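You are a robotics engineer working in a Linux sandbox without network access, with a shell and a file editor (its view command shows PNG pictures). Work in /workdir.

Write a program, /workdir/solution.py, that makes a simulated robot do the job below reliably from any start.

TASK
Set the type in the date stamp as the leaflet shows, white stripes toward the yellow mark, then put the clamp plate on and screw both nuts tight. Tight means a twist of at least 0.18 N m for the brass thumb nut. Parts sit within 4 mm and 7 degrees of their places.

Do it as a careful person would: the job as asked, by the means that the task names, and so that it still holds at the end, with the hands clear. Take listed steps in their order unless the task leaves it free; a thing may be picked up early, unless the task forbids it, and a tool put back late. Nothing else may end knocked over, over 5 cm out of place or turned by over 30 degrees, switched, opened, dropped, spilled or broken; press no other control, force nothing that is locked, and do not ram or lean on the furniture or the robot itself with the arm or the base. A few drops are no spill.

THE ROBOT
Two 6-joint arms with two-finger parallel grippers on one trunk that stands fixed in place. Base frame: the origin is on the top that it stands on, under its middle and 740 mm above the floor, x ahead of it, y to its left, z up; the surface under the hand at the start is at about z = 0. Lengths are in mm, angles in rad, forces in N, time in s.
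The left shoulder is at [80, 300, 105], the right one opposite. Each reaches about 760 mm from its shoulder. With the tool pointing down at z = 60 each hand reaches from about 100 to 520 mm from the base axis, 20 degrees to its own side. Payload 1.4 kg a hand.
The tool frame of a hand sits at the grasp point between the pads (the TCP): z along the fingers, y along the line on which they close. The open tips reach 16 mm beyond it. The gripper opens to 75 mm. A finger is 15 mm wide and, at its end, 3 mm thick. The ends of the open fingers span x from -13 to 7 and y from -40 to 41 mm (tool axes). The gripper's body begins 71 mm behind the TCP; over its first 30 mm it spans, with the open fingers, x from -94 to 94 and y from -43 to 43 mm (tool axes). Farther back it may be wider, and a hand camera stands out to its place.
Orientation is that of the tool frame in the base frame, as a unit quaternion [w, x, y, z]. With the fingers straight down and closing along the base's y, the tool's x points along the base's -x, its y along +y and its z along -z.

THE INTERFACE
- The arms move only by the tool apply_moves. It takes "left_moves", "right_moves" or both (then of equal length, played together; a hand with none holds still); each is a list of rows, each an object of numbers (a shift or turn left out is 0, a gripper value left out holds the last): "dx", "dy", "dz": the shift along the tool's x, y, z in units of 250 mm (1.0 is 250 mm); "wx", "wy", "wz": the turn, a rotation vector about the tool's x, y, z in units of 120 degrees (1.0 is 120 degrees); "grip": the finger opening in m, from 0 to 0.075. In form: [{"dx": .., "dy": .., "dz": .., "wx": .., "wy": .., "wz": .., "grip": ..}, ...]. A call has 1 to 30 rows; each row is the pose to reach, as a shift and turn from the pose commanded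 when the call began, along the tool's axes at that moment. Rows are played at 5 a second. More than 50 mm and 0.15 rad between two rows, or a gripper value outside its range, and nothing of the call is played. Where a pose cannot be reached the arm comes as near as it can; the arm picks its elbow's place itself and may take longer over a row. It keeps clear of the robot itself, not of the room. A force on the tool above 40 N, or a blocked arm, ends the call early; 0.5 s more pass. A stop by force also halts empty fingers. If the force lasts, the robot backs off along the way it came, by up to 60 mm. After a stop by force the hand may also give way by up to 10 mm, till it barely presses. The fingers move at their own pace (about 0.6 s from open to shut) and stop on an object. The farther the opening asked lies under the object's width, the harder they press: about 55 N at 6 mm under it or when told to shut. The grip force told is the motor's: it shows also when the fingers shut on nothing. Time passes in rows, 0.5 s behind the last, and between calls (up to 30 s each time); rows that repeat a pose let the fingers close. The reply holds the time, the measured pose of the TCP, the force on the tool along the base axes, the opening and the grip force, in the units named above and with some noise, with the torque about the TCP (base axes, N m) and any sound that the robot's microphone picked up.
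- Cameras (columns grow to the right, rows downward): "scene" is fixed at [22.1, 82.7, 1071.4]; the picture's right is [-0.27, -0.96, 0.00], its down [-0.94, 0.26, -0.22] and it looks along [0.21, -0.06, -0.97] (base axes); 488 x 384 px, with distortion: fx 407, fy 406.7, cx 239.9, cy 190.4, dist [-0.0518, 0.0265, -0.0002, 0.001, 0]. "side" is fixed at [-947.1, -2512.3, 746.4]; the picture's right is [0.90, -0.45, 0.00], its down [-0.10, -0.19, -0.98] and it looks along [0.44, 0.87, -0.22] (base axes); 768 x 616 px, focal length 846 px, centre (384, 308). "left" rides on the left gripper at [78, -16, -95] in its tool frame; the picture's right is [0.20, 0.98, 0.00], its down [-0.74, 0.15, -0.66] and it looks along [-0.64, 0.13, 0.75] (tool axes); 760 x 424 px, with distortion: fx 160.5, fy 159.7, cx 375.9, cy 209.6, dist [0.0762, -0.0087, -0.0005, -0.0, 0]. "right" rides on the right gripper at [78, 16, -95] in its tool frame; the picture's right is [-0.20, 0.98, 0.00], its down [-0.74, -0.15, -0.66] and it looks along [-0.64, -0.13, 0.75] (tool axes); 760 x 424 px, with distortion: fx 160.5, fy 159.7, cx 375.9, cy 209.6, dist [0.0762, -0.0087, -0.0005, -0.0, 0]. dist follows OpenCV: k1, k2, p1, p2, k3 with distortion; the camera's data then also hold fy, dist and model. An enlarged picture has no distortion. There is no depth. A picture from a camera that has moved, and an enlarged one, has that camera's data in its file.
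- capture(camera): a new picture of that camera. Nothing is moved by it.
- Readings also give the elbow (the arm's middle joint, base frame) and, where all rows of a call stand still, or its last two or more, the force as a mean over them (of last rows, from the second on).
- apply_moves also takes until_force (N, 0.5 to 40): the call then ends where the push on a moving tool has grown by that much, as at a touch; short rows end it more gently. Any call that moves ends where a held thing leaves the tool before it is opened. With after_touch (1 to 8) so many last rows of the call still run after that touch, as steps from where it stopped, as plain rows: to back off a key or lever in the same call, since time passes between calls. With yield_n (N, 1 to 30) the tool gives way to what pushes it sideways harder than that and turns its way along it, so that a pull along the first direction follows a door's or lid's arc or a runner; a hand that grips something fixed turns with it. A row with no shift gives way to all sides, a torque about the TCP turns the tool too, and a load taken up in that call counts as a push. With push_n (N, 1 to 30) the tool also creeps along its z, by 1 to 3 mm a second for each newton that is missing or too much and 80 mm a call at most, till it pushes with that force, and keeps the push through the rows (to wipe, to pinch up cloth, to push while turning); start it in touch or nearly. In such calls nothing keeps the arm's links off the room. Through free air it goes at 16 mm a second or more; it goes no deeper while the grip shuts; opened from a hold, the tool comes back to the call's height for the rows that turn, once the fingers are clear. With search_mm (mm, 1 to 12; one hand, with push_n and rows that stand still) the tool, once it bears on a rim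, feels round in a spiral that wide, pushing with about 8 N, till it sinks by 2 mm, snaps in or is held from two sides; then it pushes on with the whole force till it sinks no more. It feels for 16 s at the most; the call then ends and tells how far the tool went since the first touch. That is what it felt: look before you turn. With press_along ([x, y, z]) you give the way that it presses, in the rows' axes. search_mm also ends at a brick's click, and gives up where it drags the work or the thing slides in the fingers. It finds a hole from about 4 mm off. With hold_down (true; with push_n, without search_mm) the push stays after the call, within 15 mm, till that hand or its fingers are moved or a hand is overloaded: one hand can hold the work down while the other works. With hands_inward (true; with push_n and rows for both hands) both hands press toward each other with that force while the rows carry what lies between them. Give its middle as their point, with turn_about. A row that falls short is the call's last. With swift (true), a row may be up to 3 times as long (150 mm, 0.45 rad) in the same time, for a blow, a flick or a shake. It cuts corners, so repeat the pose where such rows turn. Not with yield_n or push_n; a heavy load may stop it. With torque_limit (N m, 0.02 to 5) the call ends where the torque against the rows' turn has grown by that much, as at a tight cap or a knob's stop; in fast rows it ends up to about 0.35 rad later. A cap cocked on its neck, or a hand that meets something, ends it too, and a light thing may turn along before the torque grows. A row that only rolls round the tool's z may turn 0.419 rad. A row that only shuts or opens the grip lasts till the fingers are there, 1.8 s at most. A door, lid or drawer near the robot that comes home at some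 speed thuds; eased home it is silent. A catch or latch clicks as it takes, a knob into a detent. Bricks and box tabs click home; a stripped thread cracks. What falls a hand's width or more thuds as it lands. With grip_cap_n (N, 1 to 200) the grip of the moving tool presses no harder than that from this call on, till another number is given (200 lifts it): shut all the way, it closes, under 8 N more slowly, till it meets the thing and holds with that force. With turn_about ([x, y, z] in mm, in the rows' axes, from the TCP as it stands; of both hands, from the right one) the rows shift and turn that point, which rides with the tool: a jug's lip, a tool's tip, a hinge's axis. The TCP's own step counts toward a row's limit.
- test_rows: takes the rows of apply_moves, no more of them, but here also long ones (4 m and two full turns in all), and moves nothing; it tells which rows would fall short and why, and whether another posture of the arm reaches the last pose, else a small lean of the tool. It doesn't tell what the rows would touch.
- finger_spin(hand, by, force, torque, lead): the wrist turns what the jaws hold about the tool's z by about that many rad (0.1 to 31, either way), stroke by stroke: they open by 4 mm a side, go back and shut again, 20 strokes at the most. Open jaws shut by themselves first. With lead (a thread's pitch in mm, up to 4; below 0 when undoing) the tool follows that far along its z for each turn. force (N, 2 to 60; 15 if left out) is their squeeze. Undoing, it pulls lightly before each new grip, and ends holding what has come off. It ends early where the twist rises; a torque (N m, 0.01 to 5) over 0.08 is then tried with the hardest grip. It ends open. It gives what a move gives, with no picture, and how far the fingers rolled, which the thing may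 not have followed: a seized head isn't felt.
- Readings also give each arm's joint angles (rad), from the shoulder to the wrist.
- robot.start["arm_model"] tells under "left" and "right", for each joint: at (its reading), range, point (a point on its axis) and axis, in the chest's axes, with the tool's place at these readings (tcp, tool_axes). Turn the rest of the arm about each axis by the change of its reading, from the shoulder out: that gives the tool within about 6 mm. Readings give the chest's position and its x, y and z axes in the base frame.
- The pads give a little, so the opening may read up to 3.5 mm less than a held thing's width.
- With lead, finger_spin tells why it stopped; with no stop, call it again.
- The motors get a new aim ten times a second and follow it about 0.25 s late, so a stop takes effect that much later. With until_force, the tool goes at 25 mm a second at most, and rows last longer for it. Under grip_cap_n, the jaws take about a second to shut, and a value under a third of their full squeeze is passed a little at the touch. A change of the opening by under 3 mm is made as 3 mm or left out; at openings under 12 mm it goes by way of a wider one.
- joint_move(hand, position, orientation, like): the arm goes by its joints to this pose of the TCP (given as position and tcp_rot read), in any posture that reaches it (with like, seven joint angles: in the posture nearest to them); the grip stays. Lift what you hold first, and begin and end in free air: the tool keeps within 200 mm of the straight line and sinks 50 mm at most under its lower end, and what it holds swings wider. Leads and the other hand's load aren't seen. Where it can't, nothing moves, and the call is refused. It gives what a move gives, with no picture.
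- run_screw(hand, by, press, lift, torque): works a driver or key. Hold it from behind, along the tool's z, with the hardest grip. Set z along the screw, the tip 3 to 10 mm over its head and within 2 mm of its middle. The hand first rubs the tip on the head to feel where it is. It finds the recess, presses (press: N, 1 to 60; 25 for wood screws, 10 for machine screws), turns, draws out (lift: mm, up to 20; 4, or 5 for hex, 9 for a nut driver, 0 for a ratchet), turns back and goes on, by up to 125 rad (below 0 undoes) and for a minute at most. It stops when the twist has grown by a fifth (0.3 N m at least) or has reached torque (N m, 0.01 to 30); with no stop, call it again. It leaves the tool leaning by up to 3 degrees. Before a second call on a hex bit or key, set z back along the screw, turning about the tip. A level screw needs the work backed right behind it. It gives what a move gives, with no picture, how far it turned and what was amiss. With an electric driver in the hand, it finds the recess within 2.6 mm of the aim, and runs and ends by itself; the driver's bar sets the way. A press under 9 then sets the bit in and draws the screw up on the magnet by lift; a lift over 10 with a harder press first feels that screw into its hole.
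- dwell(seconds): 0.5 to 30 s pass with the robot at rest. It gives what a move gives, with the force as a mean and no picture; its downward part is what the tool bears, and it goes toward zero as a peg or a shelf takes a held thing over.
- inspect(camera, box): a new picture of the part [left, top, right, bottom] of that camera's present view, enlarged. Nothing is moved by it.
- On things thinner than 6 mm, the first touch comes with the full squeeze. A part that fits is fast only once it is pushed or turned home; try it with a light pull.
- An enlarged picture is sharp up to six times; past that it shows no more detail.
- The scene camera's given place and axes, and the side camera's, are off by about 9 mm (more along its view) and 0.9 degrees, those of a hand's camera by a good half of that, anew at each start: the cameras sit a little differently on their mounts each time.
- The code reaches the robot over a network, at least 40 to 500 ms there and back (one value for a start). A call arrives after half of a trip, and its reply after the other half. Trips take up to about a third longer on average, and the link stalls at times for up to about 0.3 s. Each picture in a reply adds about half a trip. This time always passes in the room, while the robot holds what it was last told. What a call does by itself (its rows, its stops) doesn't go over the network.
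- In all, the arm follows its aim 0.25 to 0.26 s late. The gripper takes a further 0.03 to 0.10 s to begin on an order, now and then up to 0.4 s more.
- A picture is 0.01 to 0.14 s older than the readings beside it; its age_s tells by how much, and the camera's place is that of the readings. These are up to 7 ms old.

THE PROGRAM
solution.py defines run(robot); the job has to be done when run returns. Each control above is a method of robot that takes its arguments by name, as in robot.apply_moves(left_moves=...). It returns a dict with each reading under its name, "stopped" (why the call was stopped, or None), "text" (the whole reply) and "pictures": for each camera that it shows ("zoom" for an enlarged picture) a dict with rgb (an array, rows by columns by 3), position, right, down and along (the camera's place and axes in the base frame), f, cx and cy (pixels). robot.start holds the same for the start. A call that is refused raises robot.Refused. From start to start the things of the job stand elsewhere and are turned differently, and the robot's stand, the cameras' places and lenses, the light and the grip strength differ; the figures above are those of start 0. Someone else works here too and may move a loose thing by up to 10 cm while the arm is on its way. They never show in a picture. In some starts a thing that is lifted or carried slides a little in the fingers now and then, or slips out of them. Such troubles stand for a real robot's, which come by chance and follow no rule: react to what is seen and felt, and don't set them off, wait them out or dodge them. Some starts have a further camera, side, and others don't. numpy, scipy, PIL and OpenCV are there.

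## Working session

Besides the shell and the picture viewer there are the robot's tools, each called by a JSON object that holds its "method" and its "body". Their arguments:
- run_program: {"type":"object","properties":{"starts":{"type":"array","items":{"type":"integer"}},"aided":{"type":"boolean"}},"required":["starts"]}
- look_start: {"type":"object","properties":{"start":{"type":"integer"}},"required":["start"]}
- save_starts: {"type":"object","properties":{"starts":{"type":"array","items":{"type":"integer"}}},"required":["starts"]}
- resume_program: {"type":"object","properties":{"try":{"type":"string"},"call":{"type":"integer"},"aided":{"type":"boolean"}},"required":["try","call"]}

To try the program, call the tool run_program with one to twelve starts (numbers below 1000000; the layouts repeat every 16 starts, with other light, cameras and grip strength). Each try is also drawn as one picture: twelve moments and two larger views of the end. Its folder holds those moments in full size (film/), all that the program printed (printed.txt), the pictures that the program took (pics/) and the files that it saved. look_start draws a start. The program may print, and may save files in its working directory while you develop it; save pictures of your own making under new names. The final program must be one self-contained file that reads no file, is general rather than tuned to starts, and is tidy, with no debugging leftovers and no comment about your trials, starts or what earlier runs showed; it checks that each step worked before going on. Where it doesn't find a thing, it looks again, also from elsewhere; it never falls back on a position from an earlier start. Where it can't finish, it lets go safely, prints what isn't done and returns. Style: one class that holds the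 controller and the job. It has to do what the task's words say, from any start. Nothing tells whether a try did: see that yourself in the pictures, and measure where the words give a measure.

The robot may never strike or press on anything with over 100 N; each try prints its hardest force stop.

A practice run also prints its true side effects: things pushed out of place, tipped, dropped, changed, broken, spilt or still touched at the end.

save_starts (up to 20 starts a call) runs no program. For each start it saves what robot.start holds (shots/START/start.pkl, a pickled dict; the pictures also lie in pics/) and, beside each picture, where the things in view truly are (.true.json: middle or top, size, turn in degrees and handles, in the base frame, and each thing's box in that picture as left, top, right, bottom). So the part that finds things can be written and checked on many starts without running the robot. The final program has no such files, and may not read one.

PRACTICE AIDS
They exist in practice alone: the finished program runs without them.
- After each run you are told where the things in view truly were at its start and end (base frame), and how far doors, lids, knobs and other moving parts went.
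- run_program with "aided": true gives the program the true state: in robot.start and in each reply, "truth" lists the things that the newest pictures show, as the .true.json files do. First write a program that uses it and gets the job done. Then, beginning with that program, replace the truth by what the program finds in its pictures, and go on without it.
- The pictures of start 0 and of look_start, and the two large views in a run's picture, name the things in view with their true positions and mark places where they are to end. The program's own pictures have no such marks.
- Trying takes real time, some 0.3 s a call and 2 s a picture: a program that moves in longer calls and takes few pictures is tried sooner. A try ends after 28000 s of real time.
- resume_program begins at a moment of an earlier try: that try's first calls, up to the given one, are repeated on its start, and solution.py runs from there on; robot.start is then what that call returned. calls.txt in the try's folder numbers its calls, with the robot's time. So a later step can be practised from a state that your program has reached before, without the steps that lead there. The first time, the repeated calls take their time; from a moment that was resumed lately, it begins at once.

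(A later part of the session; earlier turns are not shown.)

```bash
cd /workdir && cat src/d_job.py
```

```text
    # --------------------------------------------------------------------------- surveying

    def missing(self):
        return [part for part in self.parts if not part.known]

    def search(self):
        """Look for the missing parts from above and from the hands, moving the arms between looks."""
        swings = [None, (0, 0), (1.1, -0.5), (-0.5, 1.1)]
        for attempt in range(16):
            if attempt < len(swings) or attempt % 4 == 0:
                choice = swings[attempt] if attempt < len(swings) else self.random.uniform(-0.8, 1.3, 2)
                for arm, swing in zip(self.arms, () if choice is None else choice):
                    self.park(arm, swing)
                names = ["scene"] + [arm.name for arm in self.arms] * (attempt > 1)
            else:
                arm = self.arms[attempt % 2]
                spots = arm.base[:3, 3] * (1, 1, 0) + self.random.uniform((0, -350, 0), (550, 350, 0), (12, 3))
                probes = [Record(parent=None, local=pose(spot), shape=self.nuts[0].shape) for spot in spots]
                self.travel(arm, self.viewpoint([arm], probes, np.ones(len(probes))).posture)
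                names = [arm.name]
            for name in names:
                self.discover(name)
                if not self.missing():
                    return
        raise RuntimeError("not found: " + ", ".join(part.name for part in self.missing()))

    def unread(self, parts):
        """The parts of which it isn't known yet which way their mark faces."""
        return [part for part in parts if part.shape.mark and part.facing < 1 + (part is self.holder)]

    def visit(self, arms, parts, gap=None, count=4):
        """Look at some parts from the side with a hand's camera, the unread ones above all."""
        unread = self.unread(parts)
        stand = self.viewpoint(arms, parts, np.array([1 if part in unread else 0.25 for part in parts]))
        self.travel(stand.arm, stand.posture, gap)
        if gap is not None:
            stand.arm.checked += self.find_fingertips(stand.arm)
            self.register(stand.arm.name)
        chosen = [part for k, part in enumerate(stand.parts) if part in unread or k < count]
        for part in sorted(chosen, key=lambda part: part.shape.radius > 50):
            self.look(stand.arm.name, part)
        return stand.arm

    def calibrate(self, arm):
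        """Learn how a hand's camera sits and how its joints read, from a few looks round."""
        arm.checked = 0
        for _ in range(5):
            if arm.checked < 2:
                self.visit([arm], self.loose(), (75, 20)[arm.checked])
        self.park(arm)

    def survey(self):
        """Find everything, and learn the errors of cameras and joints by looking from several sides."""
        if self.find_leaflet(self.photo("scene")) < 0.68:
            for arm in self.arms:
                self.regain(arm)
                self.follow(arm, [FOLDED - 0.8 * arm.side * np.eye(6)[0]])
            self.find_leaflet(self.photo("scene"))
        self.map_room()
        self.search()
        self.map_room()
        for arm in self.arms:
            self.calibrate(arm)
        self.map_room()

    def locate(self, part):
        """Make sure that it is known where all parts are, and how this one and the holder face."""
        for attempt in range(7):
            if self.missing():
                self.search()
            unread = self.unread([part, self.holder])
            if not unread:
                return
            self.visit(self.arms, self.unread(self.loose()) if attempt == 0 else unread, count=0)
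            if attempt % 3 == 2:
                for lost in self.unread([part, self.holder]):
                    lost.known = False
        raise RuntimeError(f"can't tell which way the {unread[0].name} faces")

    # --------------------------------------------------------------------------- handling

    def pick(self, part, grasp):
        """Take a part with the planned grasp, after a last look at it, and lift it."""
        arm, back = grasp.arm, pose(-42 * Z)
        goal = self.reach(arm, self.where(part) @ grasp.tool)
        gaps = grasp.width + np.array([16, 12, 8])
        rooms = [self.clearance(arm, goal, gap, [part], alone=True) for gap in gaps]
        gap = gaps[np.argmax(np.minimum(rooms, min(max(rooms), 1) - 1e-3))]
        if self.where(self.partner(arm))[2, 3] < 130:
            self.park(self.partner(arm))
        self.make_way(arm, [goal])
        for _ in range(3):
            self.travel(arm, self.reach(arm, self.where(part) @ grasp.tool @ back), gap)
            if not self.look(arm.name, part):
                part.known = False
                raise RuntimeError(f"the {part.name} isn't where it was")
            if self.unread([part]):
                raise RuntimeError(f"the {part.name} has been moved")
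            offset = between(self.where(arm), self.where(part) @ grasp.tool @ back)
            if norm(offset[3:]) > 0.5 or norm(offset[:3]) > 25:
                raise RuntimeError(f"the {part.name} has been moved")
            if norm(offset[:2]) < 6 and norm(offset[3:]) < 0.1:
                break
        target = self.where(part) @ grasp.tool
        part.failures.append((arm.name, target))
        if self.clearance(arm, self.reach(arm, target), gap - 2, [part]) < -2:
            raise RuntimeError(f"there is no room to take the {part.name}")
        if gap < gaps[0]:
            self.glide(arm, target @ pose(-26 * Z), pace=8)
            self.settle(arm, target @ pose(-26 * Z), 1.2)
        self.glide(arm, target @ pose(-9 * Z), pace=14)
        self.glide(arm, target, pace=5)
        self.grip(arm, 0)
        if not -4.5 < arm.gap - grasp.width < 2.5:
            self.grip(arm, gap)
            self.loosen(part, (4, 4, 0, 0, 0, 0.2))
            raise RuntimeError(f"the {part.name} wasn't gripped as planned")
        self.take_hold(arm, part)
        self.glide(arm, pose(6 * Z) @ target @ pose(-2 * Z), pace=5, free=False)
        self.glide(arm, pose(4 * Z) @ target @ pose(-38 * Z), pace=16)
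        self.check_hold(arm)
        part.failures.pop()

    def take_hold(self, arm, part):
        """The pads centre what they grip and turn it square to the closing line."""
        local = inv(self.where(arm)) @ self.where(part)
        closing = local[1, :3]
        axis = unit(closing * (1, 1, 0)) if part in self.nuts else np.rint(closing)
        centre = carry(local, [part.shape.centre])[0] * (1, 0, 1)
        local = pose(centre) @ pose(turn=np.cross(local[:3, :3] @ axis, Y)) @ pose(-local[:3, 3]) @ local
        self.attach(part, arm, self.where(arm) @ local @ pose(-part.shape.centre), (1.5, 0.5, 1.5, 0.01, 0.03, 0.01))
        arm.held, arm.width = part, arm.gap

    def check_hold(self, arm):
        """See how the part sits in the fingers now: it may have slid."""
        part = arm.held
        if arm.gap > arm.width - 4:
            view = self.close_up(arm.name, part)
            for slide in (0.5, 4):
                self.loosen(part, slide * np.array([1, 0.1, 1, 0.003, 0.03, 0.003]))
                if self.track(part, view):
                    return view
        raise RuntimeError(f"the {part.name} isn't in the fingers as it should be")

    def release(self, arm, parent, place, deviations, gap):
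        self.grip(arm, gap)
        self.attach(arm.held, parent, place, deviations)
        arm.held = None

    def set_down(self, arm, place):
        """Put the held part on the table."""
        part = arm.held
        self.travel(arm, self.reach(arm, pose(4 * Z) @ place @ inv(part.local) @ pose(-38 * Z)))
        self.check_hold(arm)
        target = place @ inv(part.local)
        self.glide(arm, pose(3 * Z) @ target @ pose(-5 * Z), pace=14)
        self.glide(arm, pose(-0.7 * Z) @ target, pace=4, free=False)
        self.release(arm, None, place, (2, 2, 0.4, 0.004, 0.004, 0.04), arm.width + 13)
        self.glide(arm, target @ pose(-42 * Z), pace=14)

    def drag(self, part):
        """Where no grasp is to be had, press the shut fingertips on a part and draw it to a better place."""
        place = self.where(part)
        shifts = np.array([pose(shift) for shift in np.vstack([ring(45, 0, 16), ring(80, 0, 16)])])
        costs = np.min([self.grasp_costs(arm, part, shifts @ place, part.shape.grasps)[0].min(1)
                        for arm in self.arms], 0)
        for way in (shifts, (shifts + SAME) / 2):
            points = carry(way @ place, part.shape.point[::4])
            costs[self.room(points, np.zeros(points.shape[1]), [part]) < 2] = np.inf
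        top = carry(place, [part.shape.centre])[0] * (1, 1, 2)
        ways = itertools.product(np.radians([0, 25, 40, 48, 54, 60]), self.arms, (0, 1.6, -1.6), (0, 0.3, -0.3))
        for lean, arm, roll, veer in ways:
            outward = np.arctan2(*(top - arm.base[:3, 3])[1::-1])
            tool = pose(top, (outward + veer) * Z) @ pose(turn=-lean * Y) @ DOWN @ pose(-17 * Z, roll * Z)
            for k in np.argsort(costs)[:min(np.isfinite(costs).sum(), 3)]:
                tools = np.array([pose(30 * Z) @ tool, tool, shifts[k] @ tool, pose(30 * Z) @ shifts[k] @ tool])
                postures = arm_joints(arm.base, tools)
                if (self.leeway(arm, postures).min() > 0.05
                        and self.clearance(arm, postures, 0, [part], alone=True).min() > 2):
                    self.travel(arm, postures[0], 0)
                    if not self.look(arm.name, part):
                        part.known = False
                        raise RuntimeError(f"the {part.name} isn't where it was")
                    pressed = pose((self.where(part) - place)[:3, 3] - 5 * Z) @ tool
                    self.glide(arm, pose(9 * Z) @ pressed, pace=6)
                    self.settle(arm, pose(9 * Z) @ pressed, 1.2)
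                    self.glide(arm, pressed, pace=3, free=False)
                    self.glide(arm, shifts[k] @ pressed, pace=5, free=False)
                    self.rise(arm, 45)
                    part.known = False
                    return
        raise RuntimeError(f"no way to handle the {part.name} was found")

    def look_at_holder(self, arm):
        """Refine the holder's pose; once the plate is on, that is what shows of it."""
        self.loosen(self.holder, (0.3, 0.3, 0, 0, 0, 0.002))
        shown = self.plate if self.plate.parent is self.holder else self.holder
        if not self.look(arm.name, shown):
            self.holder.known = False
            raise RuntimeError("the holder isn't where it was")

    def miss(self, part, seat):
        """How a part lies off its seat: shift and turn along the holder's axes."""
        offset = between(self.where(self.holder) @ seat, self.where(part))
        return np.r_[seat[:3, :3] @ offset[:3], seat[:3, :3] @ offset[3:]]

    def over(self, arm, seat, x=0, y=0, z=0, yaw=0):
        """The tool's pose with the held part that far off its seat, along the holder's axes."""
        return self.where(self.holder) @ pose((x, y, z)) @ seat @ pose(turn=yaw * Z) @ inv(arm.held.local)

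    def hover(self, arm, seat, offsets):
        """Bring the held part to the first of these offsets from its seat that the arm can take."""
        for offset in [*offsets, (0, 0, 42)]:
            posture = arm_joints(arm.base, self.over(arm, seat, *offset))
            if self.leeway(arm, posture) > 0.015 and self.clearance(arm, posture, arm.gap, alone=True) > -2:
                self.travel(arm, posture)
                self.look_at_holder(arm)
                self.check_hold(arm)
                return offset
        raise RuntimeError(f"there is no room to bring the {arm.held.name} over its place")

    def lower(self, arm, seat, heights, sweeps):
        """Lower the held part by stages; where it rests on an edge, rub it to and fro till it sinks."""
        for height in heights:
            self.glide(arm, self.over(arm, seat, z=height), pace=3, free=False)
            for sweep in [*sweeps, None]:
                miss = self.miss(arm.held, seat)
                if miss[2] < max(height, 0) + 2.2:
                    break
                if sweep is None:
                    return False
                x, y, yaw = np.array(sweep) * np.copysign(1, -miss[[0, 1, 5]] @ sweep)
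                tools = [self.over(arm, seat, k * x, k * y, height, k * yaw) for k in (0, 1, -1, 0)]
                self.follow(arm, self.reach(arm, np.array(tools)), pace=1.5, free=False)
        return True

    def leave_on_holder(self, arm, seat, gap):
        part = arm.held
        play = (1, 0.5, 1, 0.02, 0.02, 0.02) if part in self.blocks else (0.4, 0.4, 0.4, 0.002, 0.002, 0.004)
        self.release(arm, self.holder, self.where(self.holder) @ seat, play, gap)
        self.rise(arm, 40)
        self.look_at_holder(arm)
        if part is not self.plate:
            self.look(arm.name, part)

    def insert_block(self, arm, seat):
        """Bring a block down beside its neighbour, move it up to it, and lower it into the slot."""
        outward = 7 * np.sign(seat[0, 3] - self.blocks[0].places[0][0, 3])
        depth = HOLDER_TOP - SLOT_FLOOR
        self.hover(arm, seat, [(outward, 0, 44), (outward, 0, 38)])
        self.glide(arm, self.over(arm, seat, x=outward, z=26), pace=8)
        if self.miss(arm.held, seat)[2] < 30:
            self.glide(arm, self.over(arm, seat, z=depth + 3), pace=4)
            self.look_at_holder(arm)
            self.settle(arm, self.over(arm, seat, z=depth + 3))
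            if self.lower(arm, seat, (depth - 5.5, -1), [(0, 5, 0), (4, 0, 0), (0, 7, 0.04)]):
                return self.leave_on_holder(arm, seat, arm.width + 10)
        raise RuntimeError(f"the {arm.held.name} doesn't go into its slot")

    def fit_plate(self, arm, seat):
        """The plate hides the holder, so it comes in from the side that leaves the camera a view."""
        aside = arm.side * np.sign((seat @ inv(arm.held.local))[1, 1])
        aside = self.hover(arm, seat, [(0, y * aside, 44) for y in (40, -50, 25, -35)])[1]
        self.glide(arm, self.over(arm, seat, y=aside / 5, z=33), pace=8)
        self.look(arm.name, self.holder)
        self.glide(arm, self.over(arm, seat, z=29), pace=3)
        self.settle(arm, self.over(arm, seat, z=29), 0.5)
        sweeps = [(0, 3, 0), (3, 0, 0), (0, 0, 0.025), (0, 6, 0), (6, 0, 0)]
        if not self.lower(arm, seat, (18, 11, -1), sweeps):
            raise RuntimeError("the clamp plate doesn't go down over the type and the studs")
        self.plate.shape = plate_shape(seated=True)
        self.leave_on_holder(arm, seat, 72)

    def widest_stroke(self, arms, place, grasps):
        """An arm, and its tool's poses on a nut at this place, that turn it far clockwise in one go."""
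        best = Record(merit=0)
        spare = [self.holder, self.plate, *self.nuts]
        for arm, grasp in itertools.product(arms, grasps):
            tools = inv(spins(52)) @ grasp
            postures = arm_joints(arm.base, np.array([SAME, pose(36 * Z)])[:, None] @ place @ tools)
            free = self.leeway(arm, postures) > 0.07
            if free.any():
                free[free] = self.clearance(arm, postures[free], 38, spare, loaded=False, alone=True) > 3
            lengths = [np.argmin(np.roll(free[0], -first)) for first in range(52)] * free[1]
            first = np.argmax(lengths)
            merit = lengths[first] * grasp[2, 2] ** 8
            if merit > best.merit:
                best = Record(merit=merit, arm=arm, tools=np.roll(tools, -first, 0)[:lengths[first]])
        if best.merit == 0 or len(best.tools) < 6:
            raise RuntimeError("there is no room to turn a nut")
        self.make_way(best.arm, arm_joints(best.arm.base, place @ best.tools[::5]))
        return best.arm, best.tools

    def turn_nut(self, arm, nut, tools, press):
        """One stroke, with a light push; it ends where the nut is tight, and tells whether it is."""
        place = self.where(nut) if nut.parent is self.holder else self.where(arm) @ inv(tools[0])
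        sinking = np.array([pose(-(press + THREAD_PITCH * k / 52) * Z) for k in range(len(tools))])
        postures = self.reach(arm, sinking @ place @ tools)
        done, easy = 0, True
        while done < len(postures) - 1:
            last = min(done + (14 if easy else 1), len(postures) - 1)
            self.follow(arm, postures[done + 1:last + 1], free=False, **{"torque_limit": 0.25} if easy else {})
            if easy and arm.astray:
                last = max(done + 1, norm(postures - self.posture(arm), axis=1).argmin())
            gain = arm.twist - np.median(nut.idle_twists)
            if gain > NUT_TWIST:
                return True
            done, easy = last, easy and gain < 0.15 and not arm.astray
            if easy:
                nut.idle_twists.append(arm.twist)
        return False

    def start_nut(self, arm, seat):
        """Set a nut on its stud and give it a first turn; a light pull shows that the thread took."""
        nut = arm.held
        place = self.where(self.holder) @ pose(THREAD_LENGTH * Z) @ seat
        tools = self.widest_stroke([arm], place, [inv(nut.local)])[1]
        seat = seat @ tools[0] @ nut.local
        stud = Record(name="stud", parent=self.holder, local=pose(seat[:3, 3] * (1, 1, 0)), state=None,
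                      known=True, shape=stud_shape())
        self.hover(arm, seat, [])
        if not self.look(arm.name, stud):
            raise RuntimeError("the stud isn't where it should be")
        self.glide(arm, self.over(arm, seat, z=30), pace=6)
        self.look(arm.name, stud)
        self.glide(arm, self.over(arm, seat, z=13), pace=4)
        self.settle(arm, self.over(arm, seat, z=13), 0.5)
        self.lower(arm, seat, [THREAD_LENGTH - 1], [(0, 3, 0), (3, 0, 0)])
        nut.idle_twists = [0.1]
        self.turn_nut(arm, nut, tools[:27], 1.5)
        low = self.where(arm)
        self.rise(arm, 6)
        if self.where(arm)[2, 3] > low[2, 3] + 3.5:
            raise RuntimeError(f"{nut.name} didn't take the thread")
        self.glide(arm, low, pace=3, free=False)
        self.leave_on_holder(arm, pose((THREAD_LENGTH - 0.5) * Z) @ seat, 38)

    def look_at_nut(self, arm, nut):
        self.loosen(self.holder, (0.7, 0.7, 0, 0, 0, 0.007))
        self.loosen(nut, (0, 0, 0.4, 0, 0, 0))
        if not self.look(arm.name, nut):
            raise RuntimeError(f"{nut.name} isn't seen on its stud")

    def tighten(self, nut):
        """Turn a nut down stroke by stroke until it bears on the plate with the twist asked."""
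        arm, tools = self.widest_stroke(self.arms, self.where(nut),
                                        [pose(Z) @ grasp.tool for grasp in nut.shape.grasps])
        self.travel(arm, self.reach(arm, pose(36 * Z) @ self.where(nut) @ tools[0]), 38)
        self.look_at_holder(arm)
        self.look_at_nut(arm, nut)
        self.glide(arm, self.where(nut) @ tools[0], pace=6)
        for _ in range(8 * 52 // (len(tools) - 1)):
            self.grip(arm, 0)
            if not 22 < arm.gap < 28:
                raise RuntimeError(f"{nut.name} wasn't gripped as planned")
            tight = self.turn_nut(arm, nut, tools, 0.5)
            self.grip(arm, 38)
            self.regain(arm)
            done = np.argmin([norm(between(self.where(arm), self.where(nut) @ tool)[3:]) for tool in tools])
            nut.local = pose(-THREAD_PITCH * done / 52 * Z) @ nut.local
            if tight:
                break
            self.follow(arm, self.reach(arm, self.where(nut) @ tools[done::-1]))
            self.look_at_nut(arm, nut)
        self.rise(arm, 36)
        self.look_at_holder(arm)
        self.look_at_nut(arm, nut)
        if not tight or nut.local[2, 3] > HOLDER_TOP + PLATE_THICKNESS + 2.5:
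            raise RuntimeError(f"{nut.name} doesn't come down tight on the plate")
        self.tight.append(nut)

    def done(self, part):
        if part in self.nuts:
            return part in self.tight
        if not part.known or part.parent is not self.holder:
            return False
        misses = [self.miss(part, part.places[0] @ twin) for twin in part.shape.twins]
        return any(norm(miss[:3]) < 3.3 and norm(miss[3:]) < 0.1 for miss in misses)

    def recover(self, arm):
        """After a mishap: get clear, and find out whether the hand still holds its part."""
        if arm.held is not None and arm.gap < arm.width - 4:
            arm.held.known, arm.held.parent, arm.held = False, None, None
        if arm.held is None and 3 < arm.gap < 66 and self.where(arm)[2, 3] < 85:
            self.grip(arm, arm.gap + 6)
        if self.where(arm)[2, 3] < 85:
            self.rise(arm, 90 - self.where(arm)[2, 3])
        self.regain(arm)

    def install(self, part):
        """Bring a part to its seat on the holder, whatever it takes."""
        troubles = 0
        for _ in range(20):
            try:
                if troubles:
                    for arm in self.arms:
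                        self.recover(arm)
                if self.done(part):
                    return
                if part in self.nuts and part.parent is self.holder:
                    self.tighten(part)
                    continue
                self.locate(part)
                move, arm = self.plan(part), part.parent
                if move is None:
                    self.drag(part)
                elif arm not in self.arms:
                    self.pick(part, move)
                elif not move.seated:
                    self.set_down(arm, move.place)
                else:
                    part.failures.append((arm.name, self.over(arm, move.place)))
                    (self.insert_block if part in self.blocks else
                     self.fit_plate if part is self.plate else self.start_nut)(arm, move.place)
            except RuntimeError as trouble:
                print(f"Trouble: {trouble}.")
                troubles += 1
                if troubles > 8:
                    break
        raise RuntimeError(f"the {part.name} isn't in its place")

    def check_type(self):
        """Before the plate covers them: every block has to be seen in its place, stripe toward the mark."""
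        for _ in range(3):
            for block in self.blocks:
                self.install(block)
            unseen = list(self.blocks)
            for _ in range(3):
                if unseen:
                    stand = self.viewpoint(self.arms, unseen, np.ones(len(unseen)))
                    self.travel(stand.arm, stand.posture)
                    self.look_at_holder(stand.arm)
                    for block in stand.parts:
                        self.loosen(block, (1, 0.3, 1, 0.02, 0.02, 0.02))
                    unseen = [block for block in unseen if not self.look(stand.arm.name, block)]
            for block in unseen:
                block.known, block.parent = False, None
            if all(self.done(block) for block in self.blocks):
                return
        raise RuntimeError("the type doesn't stay in its place")

    def withdraw(self, arm):
        """Put down what the hand still holds, and fold the arm away."""
        self.recover(arm)
        if arm.held is not None:
            places = self.relay_places(arm.held)
            grasp = Record(tool=inv(arm.held.local), width=arm.gap)
            costs, twins = self.grasp_costs(arm, arm.held, places, [grasp])
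            self.set_down(arm, places[costs.argmin()] @ arm.held.shape.twins[twins[costs.argmin(), 0]])
        self.park(arm)

    def run(self):
        try:
            self.survey()
            self.check_type()
            for part in (self.plate, *self.nuts):
                self.install(part)
        except RuntimeError as trouble:
            print(f"Giving up: {trouble}.")
        for arm in self.arms:
            try:
                self.withdraw(arm)
            except RuntimeError as trouble:
                print(f"The {arm.name} arm isn't folded away: {trouble}.")
        left = [part.name for part in self.parts[1:] if not self.done(part)]
        print("Not done: " + ", ".join(left) + "." if left else "The type is set and both nuts are tight.")


def run(robot):
    DateStampJob(robot).run()
```

```bash
cd /workdir && cat src/z_debug.py build.py rep.py tr.sh pv.py rf.py; ls; ls runs | tail -20
```

```text
# ======================= DEBUG TAIL (not part of the final program) =======================
import pickle as _pk, time as _time, os as _os, traceback as _tb
np.set_printoptions(precision=2, suppress=True, linewidth=200)
_TR = []


class _Rec:
    def __init__(s, robot):
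        s._r, s.start, s.Refused, s.log, s.t = robot, robot.start, robot.Refused, [], 0

    def __getattr__(s, name):
        def f(**kw):
            try:
                r = getattr(s._r, name)(**kw)
            except s._r.Refused as e:
                s.log.append((name, kw, {'refused': str(e)})); _say('REFUSED', name, e); raise
            s.log.append((name, kw, {k: (v if k != 'pictures' else {n: {a: b for a, b in p.items() if a != 'rgb'} for n, p in v.items()}) for k, v in r.items()}))
            s.t = r.get('t', s.t)
            extra = [l for l in r['text'].split('\n') if not l.startswith(('left_', 'right_', 'chest', 't:', 'left joints', 'right joints')) and 'of its own' not in l]
            if extra or r['stopped']: _say('  REPLY', name, extra)
            return r
        return f


def _say(*a):
    r = _STATE.get('rec')
    line = ('%4d p%-3d %6.1f ' % (len(r.log), sum(e[0] == 'inspect' for e in r.log), r.t) if r else '') + ' '.join(str(x) for x in a)
    with open('trace.txt', 'a') as f: f.write(line + '\n')


_STATE = {}


def _p6(M):
    return np.r_[M[:3, 3], np.degrees(Rotation.from_matrix(M[:3, :3]).as_rotvec())].round(1)


def _instrument():
    C = DateStampJob
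    def wrap(name, after=None, before=None):
        orig = getattr(C, name)
        def f(self, *a, **k):
            if before: before(self, *a, **k)
            r = orig(self, *a, **k)
            if after: after(self, r, *a, **k)
            return r
        setattr(C, name, f)
    def after_fit(self, fit, part, view, expected, spread):
        n = sum(e[0] == 'inspect' for e in self.robot.log)
        if fit is None:
            _say('    fit', part.name, view.name, None); return
        d = between(expected, fit.seen)
        _say('    fit', part.name, view.name, 'sup %.2f share %.2f surp %.1f' % (fit.support, fit.share, fit.surprise), np.r_[d[:3], np.degrees(d[3:])].round(1))
        _STATE.setdefault('fits', []).append((n, part.name, fit.outline.pixel.astype(np.float32), self.convincing(fit)))
    wrap('fit', after_fit)
    wrap('identify', lambda s, r, v, b, c: _say('   identify', c, b.spot.round(), r and r.name, r and _p6(s.where(r)), r and r.facing))
    wrap('look', lambda s, r, n, p: _say('   look', n, p.name, r, _p6(p.local), 'facing', getattr(p, 'facing', 0)))
    wrap('plan', lambda s, r, p: _say(' plan', p.name, r and ({'seated': r.seated, 'place': _p6(r.place)} if hasattr(r, 'place') else (r.arm.name, _p6(r.tool), r.width))))
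    wrap('follow', lambda s, r, arm, ps, *a, **k: _say('    follow', arm.name, _p6(s.where(arm))[:3], 'err', (s.where(arm) - arm_frames(arm.base, ps[-1])[-1])[:3, 3].round(1), 'mrad', (1e3 * (s.posture(arm) - ps[-1])).round(), arm.rising, 'gap', arm.gap, 'F', s.robot.log[-1][2].get(arm.name + '_contact_force'), 'M', arm.twist))
    wrap('settle', lambda s, r, arm, t, *a, **k: _say('    settle', arm.name, between(s.where(arm), t)[:3].round(1), np.degrees(between(s.where(arm), t)[3:]).round(1), 'lag', (1e3 * (arm.reading - arm.command)).round()))
    wrap('turn_nut', lambda s, r, arm, nut, t, p: _say('   TURN', r, len(t), 'twist', arm.twist, nut.idle_twists[-3:], 'z', nut.local[2, 3].round(1)))
    wrap('register', lambda s, r, n: _say('   register', n, [np.degrees(a.offset).round(1) for a in s.arms if a.name == n], (s.cameras[n].local - s.cameras[n].parent.mount)[:3, 3].round(1)))
    wrap('grip', lambda s, r, arm, g: _say('    grip', arm.name, g, arm.gap))
    wrap('miss', lambda s, r, p, seat: norm(r[3:]) < 0.2 and _say('   miss', p.name, np.r_[r[:3], np.degrees(r[3:])].round(2)))
    wrap('check_hold', lambda s, r, arm: _say('   hold', _p6(inv(arm.held.local))))
    wrap('find_leaflet', lambda s, r, v: _say(' leaflet', r, _p6(s.where(s.cameras['scene']) @ s.leaflet.seen)))
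    for name in [n for n in ('search', 'visit', 'pick', 'set_down', 'insert_block', 'recover', 'park', 'discover', 'fit_plate', 'start_nut', 'tighten', 'drag', 'check_type') if hasattr(C, n)]:
        wrap(name, before=lambda s, *a, _n=name, **k: _say(' >', _n, *[getattr(x, 'name', x) for x in a if isinstance(x, (str, float, int)) or hasattr(x, 'name')]))
    def checkpoint(self, part):
        n = len(self.robot.log) + _STATE.get('base', 0)
        _say('INSTALL', part.name, 'call', n, 'offsets', [np.degrees(a.offset).round(1) for a in self.arms])
        _pk.dump({k: v for k, v in vars(self).items() if k != 'robot'}, open('ck_%d.pkl' % n, 'wb'))
    wrap('install', before=checkpoint)


def _ck(job):
    _pk.dump({k: v for k, v in vars(job).items() if k != 'robot'}, open('ck_%d.pkl' % (len(job.robot.log) + _STATE.get('base', 0)), 'wb'))


def run(robot):
    global print
    import builtins
    def print(*a):
        _say('PRINT', *a); builtins.print(*a)
    rec = _STATE['rec'] = _Rec(robot)
    _instrument()
    t0 = _time.time()
    try:
        if _RESUME:
            job = DateStampJob.__new__(DateStampJob); vars(job).update(_pk.load(open(_RESUME, 'rb'))); job.robot = rec
            _STATE['base'] = int(_RESUME.split('_')[-1].split('.')[0])
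            for p in job.parts:
                p.shape = (block_shape(p.shape.colour, BLOCK_LENGTHS[p.name.split()[1]]) if 'block' in p.name else nut_shape() if 'nut' in p.name else plate_shape(p.parent is job.holder) if 'plate' in p.name else holder_shape())
            fresh = _Rec(robot); fresh.start = _pk.load(open('/workdir/shots/0/start.pkl', 'rb'))
            for p, q in zip(job.parts, DateStampJob(fresh).parts): p.places = q.places
            DateStampJob.survey = lambda s: None
            for a in job.arms: a.lag = JOINT_LAG.copy()
        else:
            job = DateStampJob(rec)
        _HOOK(job)
    except Exception:
        _say(_tb.format_exc()); print(_tb.format_exc()[-600:])
    finally:
        _say('END', [(p.name, p.known, getattr(p.parent, 'name', None), _p6(job.where(p))) for p in job.parts])
        _pk.dump((rec.log, _STATE.get('fits')), open('log.pkl', 'wb'))
        builtins.print('sim %.0f s, wall %.0f s, %d calls' % (rec.t, _time.time() - t0, len(rec.log)))
import sys,glob
# python3 build.py [final | debug [resume.pkl] [hook.py]]
src=''.join(open(f).read() for f in sorted(glob.glob('/workdir/src/[a-y]_*.py')))
if sys.argv[1:2]!=['final']:
    res=[a for a in sys.argv[1:] if a.endswith('.pkl')]; hook=[a for a in sys.argv[1:] if a.endswith('.py')]
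    src+=open('/workdir/src/z_debug.py').read()+'\n\n_RESUME = %r\n'%('/workdir/'+res[0] if res else None)
    src+=open(hook[0]).read() if hook else 'def _HOOK(job): job.run()\n'
compile(src,'solution.py','exec'); open('/workdir/solution.py','w').write(src); print(len(src.split('\n')),'lines')
def edit(f):
    f='/workdir/src/'+f
    def rep(a,b,n=1):
        s=open(f).read(); assert s.count(a)>=1,('missing',a); assert n==0 or s.count(a)==n,('count',s.count(a),a); open(f,'w').write(s.replace(a,b))
    def span(a,b,new):
        s=open(f).read(); i=s.index(a); k=s.index(b,i) if b else len(s); open(f,'w').write(s[:i]+new+s[k:])
    rep.span=span
    return rep
A,B,C,D,Zz=map(edit,('a_math.py','b_see.py','c_move.py','d_job.py','z_debug.py'))
#!/bin/bash
# tr.sh run [from [to]] : compact trace
awk -v a=${2:-0} -v b=${3:-99999} '$1+0>=a && $1+0<=b' runs/$1/trace.txt | grep -v "^  File\|^    \S\|^ *[~^]\| END " | sed -E -e 's/follow (.)[a-z]* /\1 /' -e 's/mrad.*gap/gap/' -e 's/ +/ /g' -e 's/ block//' | cut -c1-${W:-170}
# python3 pv.py run p1 p2 ... : montage of pictures (trace numbering) with fitted outlines -> v/m.png
import sys,glob,pickle,cv2,numpy as np
from mont import mont
run=sys.argv[1]; run=run if run.startswith('runs') else 'runs/'+run
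fs=sorted(glob.glob(run+'/pics/*_zoom.png'),key=lambda f:int(f.split('/')[-1].split('_')[0]))
log,fits=pickle.load(open(run+'/log.pkl','rb'))
n=sum(e[0]=='inspect' for e in log); fs=fs[len(fs)-n:] if len(fs)>n else fs
ims=[]; plain='-n' in sys.argv; sc=[float(a[2:]) for a in sys.argv if a.startswith('-s')]
for p in [int(a) for a in sys.argv[2:] if a[0]!='-']:
    im=cv2.imread(fs[p-1])
    for k,name,px,ok in ([] if plain else fits or []):
        if k==p:
            for q in px: cv2.circle(im,(int(q[0]*16),int(q[1]*16)),16,(0,255,0) if ok else (255,0,255),-1,cv2.LINE_AA,4)
    cv2.putText(im,'p%d'%p,(5,20),0,0.7,(255,255,255),2); ims.append(im)
print(n,len(fs))
mont(ims,'v/m.png',min(len(ims),2 if len(ims)<=4 else 3),sc[0] if sc else 1 if len(ims)<=2 else 0.8 if len(ims)<=4 else 0.6)
# refit helpers on stored pictures
from off import *
J=load('abcd')
def pics(run):
    fs=sorted(glob.glob(f'runs/{run}/pics/*_zoom.png'),key=lambda f:int(f.split('/')[-1].split('_')[0]))
    log,fits=pickle.load(open(f'runs/{run}/log.pkl','rb')); ins=[e for e in log if e[0]=='inspect']
    return [(f,e[1]['camera'],e[2]['pictures']['zoom']) for f,e in zip(fs[len(fs)-len(ins):],ins)]
def job(ck):
    j=J.DateStampJob.__new__(J.DateStampJob); vars(j).update(pickle.load(open(ck,'rb'))); j.robot=Fake(None)
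    for p in j.parts: p.shape=(J.block_shape(p.shape.colour,J.BLOCK_LENGTHS[p.name.split()[1]]) if 'block' in p.name else J.nut_shape() if 'nut' in p.name else J.plate_shape(p.parent is j.holder) if 'plate' in p.name else J.holder_shape())
    return j
def view(j,run,p):
    f,cam,z=pics(run)[p-1]; j.robot.next=dict(z,rgb=cv2.imread(f)[...,::-1]); return j.photo(cam)
def p6(M):
    from scipy.spatial.transform import Rotation
    return np.r_[M[:3,3],np.degrees(Rotation.from_matrix(M[:3,:3]).as_rotvec())].round(2)
__pycache__
build.py
d1.txt
d2.txt
dev.py
dry.py
dryall.sh
ev.py
hooks
kin1.py
lagdata.py
lay.py
m1.py
m2.py
m3.py
mont.py
off.py
pics
pv.py
rep.py
rf.py
runs
shots
solution.py
src
start0
t1.py
t10.py
t11.py
t2.py
t3.py
t4.py
t5.py
t6.py
t7.py
t8.py
t9.py
tips.py
tr.sh
v
012_start1
012_start11
012_start8
013_start0
014_start0
015_start0
016_start0
017_start0
018_start0
019_start0
020_start0
021_start0
022_start0
023_start0
024_start0
025_start0
026_start35
026_start39
026_start40
026_start45
```

```bash
cd /workdir && cat runs/026_start35/printed.txt | head -30; grep -n "INSTALL\|PRINT\| > \| plan " runs/026_start35/trace.txt | cut -c1-170 | head -90
```

```text
Trouble: the red day block isn't where it was.
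Trouble: not found: red day block.
Trouble: not found: red day block.
Trouble: not found: red day block.
Trouble: not found: red day block.
Trouble: not found: red day block.
Trouble: not found: red day block.
Trouble: not found: red day block.
Trouble: not found: red day block.
Giving up: the red day block isn't in its place.
The right arm isn't folded away: a pose is out of the right arm's reach.
Not done: red day block, red month block, red year block, red word block, blue day block, blue month block, blue year block, blue word block, clamp plate, nut 1, nut 2.
sim 540 s, wall 1049 s, 694 calls
5:   6 p2      7.0  > search
6:   6 p2      7.0  > discover scene
37:  20 p16     7.0  > park left 0
39:  21 p16    14.6  > park right 0
41:  22 p16    16.6  > discover scene
50:  28 p22    16.6  > visit 75
63:  34 p27    21.5  > visit 20
88:  41 p33    26.9  > park left
90:  42 p33    31.3  > visit 75
111:  49 p39    34.4  > visit 20
127:  55 p44    39.0  > park right
129:  56 p44    43.2  > check_type
130:  56 p44    43.2 INSTALL red day block call 56 offsets [array([ 1.9, -0.3,  0.4,  2.7, -1. , -0.9]), array([ 0.9, -0.6,  0.2, -0.4,  0.2,  1.2])]
131:  56 p44    43.2  plan red day block ('right', array([ -0. ,   9.7,   8.3,  37.5, -37.5,  84.2]), 19)
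132:  56 p44    43.2  > pick red day block
148:  66 p47    55.8  plan red day block None
149:  66 p47    55.8  > drag red day block
150:  66 p47    55.8  > park right
155:  69 p48    63.2 PRINT Trouble: the red day block isn't where it was.
156:  69 p48    63.2  > recover left
157:  69 p48    63.2  > recover right
158:  69 p48    63.2  > search
159:  69 p48    63.2  > discover scene
160:  74 p53    63.2  > park left 0
162:  75 p53    67.6  > park right 0
163:  75 p53    67.6  > discover scene
164:  80 p58    67.6  > park left 1.1
166:  81 p58    71.4  > park right -0.5
167:  81 p58    71.4  > discover scene
168:  86 p63    71.4  > discover left
169:  87 p64    71.4  > discover right
170:  88 p65    71.4  > park left -0.5
172:  89 p65    76.5  > park right 1.1
174:  90 p65    78.8  > discover scene
175:  95 p70    78.8  > discover left
178:  97 p72    78.8  > discover right
179:  98 p73    78.8  > park left -0.5027208241573958
180:  98 p73    78.8  > park right -0.23138972653832002
182:  99 p73    83.2  > discover scene
183: 104 p78    83.2  > discover left
186: 106 p80    83.2  > discover right
188: 108 p81    88.3  > discover right
190: 110 p82    90.7  > discover left
192: 112 p83    93.5  > discover right
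193: 113 p84    93.5  > park left 1.071242865049269
195: 114 p84    96.1  > park right -0.2606596771350409
197: 115 p84    97.8  > discover scene
198: 120 p89    97.8  > discover left
199: 121 p90    97.8  > discover right
201: 123 p91   102.9  > discover right
203: 125 p92   106.5  > discover left
206: 128 p94   109.0  > discover right
207: 129 p95   109.0  > park left 0.13888065470480915
209: 130 p95   111.0  > park right 0.45916726581136036
211: 131 p95   113.0  > discover scene
212: 136 p100  113.0  > discover left
213: 137 p101  113.0  > discover right
215: 139 p102  116.1  > discover right
217: 141 p103  117.7  > discover left
219: 143 p104  119.6  > discover right
220: 144 p105  119.6 PRINT Trouble: not found: red day block.
221: 144 p105  119.6  > recover left
222: 144 p105  119.6  > recover right
223: 144 p105  119.6  > search
224: 144 p105  119.6  > discover scene
225: 149 p110  119.6  > park left 0
227: 150 p110  123.0  > park right 0
229: 151 p110  124.8  > discover scene
230: 156 p115  124.8  > park left 1.1
232: 157 p115  128.5  > park right -0.5
233: 157 p115  128.5  > discover scene
234: 162 p120  128.5  > discover left
235: 163 p121  128.5  > discover right
236: 164 p122  128.5  > park left -0.5
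238: 165 p122  133.7  > park right 1.1
240: 166 p122  135.9  > discover scene
241: 171 p127  135.9  > discover left
242: 172 p128  135.9  > discover right
243: 173 p129  135.9  > park left 0.7617866551623578
245: 174 p129  140.5  > park right 1.2828203284516555
247: 175 p129  141.6  > discover scene
248: 180 p134  141.6  > discover left
249: 181 p135  141.6  > discover right
251: 183 p136  146.7  > discover right
253: 185 p137  148.7  > discover left
258: 188 p139  151.8  > discover right
259: 189 p140  151.8  > park left -0.5487378961020053
261: 190 p140  154.8  > park right 0.9242040357610797
263: 191 p140  159.3  > discover scene
264: 196 p145  159.3  > discover left
```

```bash
cd /workdir && W=190 ./tr.sh 026_start35 54 76; cat dry.py
```

```text
 54 p43 39.0 fit blue day right sup 0.93 share 1.00 surp 0.1 [-0.1 -0.7 -1.1 -0.1 -0.1 0.6]
 54 p43 39.0 fit blue day right sup 0.74 share 1.00 surp 0.1 [ 0.1 -0. 0.1 -0.1 -0.2 -0.1]
 54 p43 39.0 fit blue day right sup 0.47 share 1.00 surp 0.7 [-0.1 1.7 -2.1 0.1 2.6 -0.3]
 54 p43 39.0 identify blue [334. -26. 12.] blue day [330.4 -30.8 -0. 0. 0. 157.9] 3.0
 54 p43 39.0 look right blue day True [330.4 -30.8 -0. 0. 0. 157.9] facing 3.0
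 55 p44 39.0 fit clamp plate right sup 0.72 share 0.89 surp 3.0 [ 0.6 -0.8 -0. -0.1 -0.2 -0. ]
 55 p44 39.0 look right clamp plate True [ 345.3 -112.9 0.2 -0.2 0.1 -4.3] facing 0
 55 p44 39.0 > park right
 56 p44 43.2 r [ 271. -267.5 181.3] err [-0.4 0.5 1.7] gap 19.9 F [1.1, 1.6, 2.1] M 0.05
 56 p44 43.2 > check_type
 56 p44 43.2 INSTALL red day call 56 offsets [array([ 1.9, -0.3, 0.4, 2.7, -1. , -0.9]), array([ 0.9, -0.6, 0.2, -0.4, 0.2, 1.2])]
 56 p44 43.2 plan red day ('right', array([ -0. , 9.7, 8.3, 37.5, -37.5, 84.2]), 19)
 56 p44 43.2 > pick red day
 57 p44 48.4 r [140.6 40.7 50.9] err [-0.2 -0.1 -2. ] gap 34.7 F [1.1, -0.1, 2.7] M -0.01
 58 p45 48.4 identify red [111. 111. 12.] None None None
 58 p45 48.4 fit red day right sup 0.78 share 1.00 surp 1.4 [ 0.7 -3.6 -2. 0.1 0.2 -0.4]
 58 p45 48.4 look right red day True [121. 77.6 33. 174.9 42.2 -0.1] facing 2.0
 59 p45 49.6 r [140.1 41.3 50.8] err [ 0.4 0.1 -2.1] gap 34.7 F [-2.0, -3.4, -1.2] M -0.08
 60 p46 49.6 identify red [114. 98. 12.] None None None
 60 p46 49.6 fit red day right sup 0.79 share 1.00 surp 0.4 [ 0.2 -0.4 -0.2 -0. -0.1 -0.2]
 60 p46 49.6 look right red day True [121. 77.5 33. 174.9 42.5 -0.1] facing 3.0
 61 p46 51.3 r [127.7 61.7 29.8] err [-0.7 -1.3 -1. ] gap 34.7 F [2.0, -0.1, 1.9] M 0.07
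 62 p46 52.4 r [124.6 68.6 24.7] err [-0.8 -0.4 -0.1] gap 34.7 F [-0.7, -5.3, -0.9] M 0.06
 63 p46 53.4 grip right 0 17.9
 64 p46 54.5 r [126.9 68.1 31.1] err [ 0.8 0.5 -1. ] gap 17.9 F [-0.6, -0.9, -4.0] M -0.11
 65 p46 55.8 r [139.5 45.1 54.8] err [1.1 1.2 0.6] gap 17.9 F [-1.1, 1.7, -0.9] M -0.07
 66 p47 55.8 fit red day right sup 0.78 share 0.44 surp 3.1 [ 0.4 1. -2.1 -0.9 0.3 -0.2]
 66 p47 55.8 hold [ -0.5 7.9 11. 38. -38.3 84.3]
 66 p47 55.8 plan red day None
 66 p47 55.8 > drag red day
 66 p47 55.8 > park right
 67 p47 60.4 r [ 270.7 -267.2 180.9] err [-0.7 0.8 1.3] gap 17.9 F [0.0, 0.0, -2.8] M 0.09
 68 p47 63.2 l [135.4 51.4 147.1] err [-1.1 -1.2 1.5] gap 0.0 F [0.9, 2.3, -1.3] M -0.09
 69 p48 63.2 fit red day left None
 69 p48 63.2 look left red day False [-13.4 -0.4 -1.3 -38. 38.3 -84.3] facing 4.0
 69 p48 63.2 PRINT Trouble: the red day isn't where it was.
 69 p48 63.2 > recover left
 69 p48 63.2 > recover right
 69 p48 63.2 > search
 69 p48 63.2 > discover scene
 74 p53 63.2 > park left 0
 75 p53 67.6 l [273.3 304.2 180.7] err [-0.5 4.2 1.1] gap 0.0 F [2.3, -1.6, 2.6] M 0.01
 75 p53 67.6 > park right 0
 75 p53 67.6 > discover scene
from off import *
from scipy.spatial.transform import Rotation
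J=load('abcd')
class Kin:
    class Refused(Exception): pass
    def __init__(s,start): s.start=start; s.r={k:v for k,v in start.items() if k!='pictures'}; s.r['text']=''; s.r['stopped']=None; s.t=0; s.cmd={}
    def put(s,h,M):
        s.cmd[h]=M; s.r[h+'_position']=M[:3,3]; s.r[h+'_tcp_rot']=np.roll(Rotation.from_matrix(M[:3,:3]).as_quat(),1)
    def joint_move(s,hand,position,orientation,like):
        M=J.pose(position); M[:3,:3]=Rotation.from_quat(np.roll(orientation,-1)).as_matrix(); s.put(hand,M); s.t+=1; return s.r
    def apply_moves(s,left_moves=None,right_moves=None,**k):
        h='left' if left_moves else 'right'; rows=left_moves or right_moves; M0=s.cmd[h]; last=M0
        for r in rows:
            M=J.moved(M0,np.array([r[a] for a in('dx','dy','dz','wx','wy','wz')])*np.repeat([250,np.radians(120)],3)); d=J.between(last,M); last=M
            assert np.linalg.norm(d[:3])<50 and np.linalg.norm(d[3:])<.15,d
            if 'grip' in r: s.r[h+'_finger_gap']=r['grip']*1000 or s.width
        s.put(h,M); s.t+=.7+.2*len(rows); return s.r
def make(i):
    s=pickle.load(open(f'shots/{i}/start.pkl','rb')); R=Kin(s); j=J.DateStampJob(R); tr=truth(i); nuts=iter(j.nuts)
    for a in j.arms: a.lag*=0
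    for t in tr:
        M=J.pose(t['centre'][:2]+[0],np.radians(t['yaw'])*J.Z); n=t['name']
        if 'leaflet' in n: j.leaflet=J.Record(score=1,seen=np.linalg.inv(j.where(j.cameras['scene']))@M); continue
        p=next(nuts) if 'nut' in n else j.holder if 'holder' in n else [p for p in j.parts if p.name==n][0]
        j.attach(p,None,M,[1]*6); p.facing=2
    for p in j.parts:
        if not p.known: print('  (not in truth)',p.name); j.attach(p,None,J.pose((300,100,0)),[1]*6); p.facing=2
    j.map_room(); j.look=lambda *a:True; j.settle=lambda *a:None; j.check_hold=lambda a:None; j.close_up=lambda *a:None
    tn=j.turn_nut; gl=j.glide
    def turn(arm,nut,tools,press): tn(arm,nut,tools,press); j.moves.append('%s%d/%d'%(arm.name[0],len(tools),np.degrees(np.arccos(-tools[0][2,2].clip(-1,1))))); nut.local[2,3]=38 if nut.parent is j.holder else nut.local[2,3]; j.pull=nut.parent is not j.holder; R.width=26; return True
    ri=j.rise
    def rise(arm,h):
        if h>6: ri(arm,h)
    j.turn_nut=turn; j.rise=rise
    dr=j.drag
    def drag(p):
        tips=[]; g=j.glide
        def gl2(a,t,*x,**k): tips.append((a,t)); g(a,t,*x,**k)
        j.glide=gl2
        try: dr(p)
        finally: j.glide=g
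        d=(tips[-1][1]-tips[0][1])[:3,3]*(1,1,0); p.local=J.pose(d)@p.local; p.known=True; j.moves.append('DRAG:%s%d %s'%(tips[0][0].name[0],np.degrees(np.arccos(-tips[0][1][2,2])),d.round()))
    j.drag=drag
    pick=j.pick; j.moves=[]
    def pk(part,g): R.width=g.width; j.moves.append(part.name.replace(' block','')[0:7].replace(' ','')+':'+g.arm.name[0]+'%d'%np.degrees(np.arccos(-(j.where(part)@g.tool)[2,2].clip(-1,1)))); pick(part,g)
    j.pick=pk; return j,R
def why(j,a,tool,gap,spare=()):
    q=J.arm_joints(a.base,tool); lw=j.leeway(a,q)
    if lw<-0.5: return 'unreachable'
    c,r=j.spheres(a,q,gap); c,r=c[:-2],r[:-2]; out=[]
    obs=dict(j.fixtures)
    for p in j.parts:
        if p not in spare:
            for k,s in enumerate(p.shape.solids): obs[p.name+str(k)]=(s@np.linalg.inv(j.where(p)),2)
    obs['floor']=(np.array([[0,0,1,0.]]),0)
    for n,(pl,m) in obs.items():
        d=(np.c_[c,np.ones(len(c))]@pl.T).max(1)-m-r
        if d.min()<3: out.append('%s %.1f (sphere %d)'%(n,d.min(),d.argmin()))
    return 'leeway %.2f'%lw,out
if __name__=='__main__':
  for i in map(int,sys.argv[1:]) if sys.argv[1:] else range(16):
    t0=time.time(); j,R=make(i)
    try:
        for a in j.arms: j.park(a)
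        for a in j.arms*2: st=j.viewpoint([a],j.loose(),np.ones(len(j.loose()))); j.travel(a,st.posture,75); j.park(a)
        j.survey=lambda:None; j.run()
    except RuntimeError as e: print('FAIL',e)
    print(i,'sim %.0f cpu %.0f'%(R.t,time.time()-t0),len(j.moves),' '.join(j.moves),flush=True)
```

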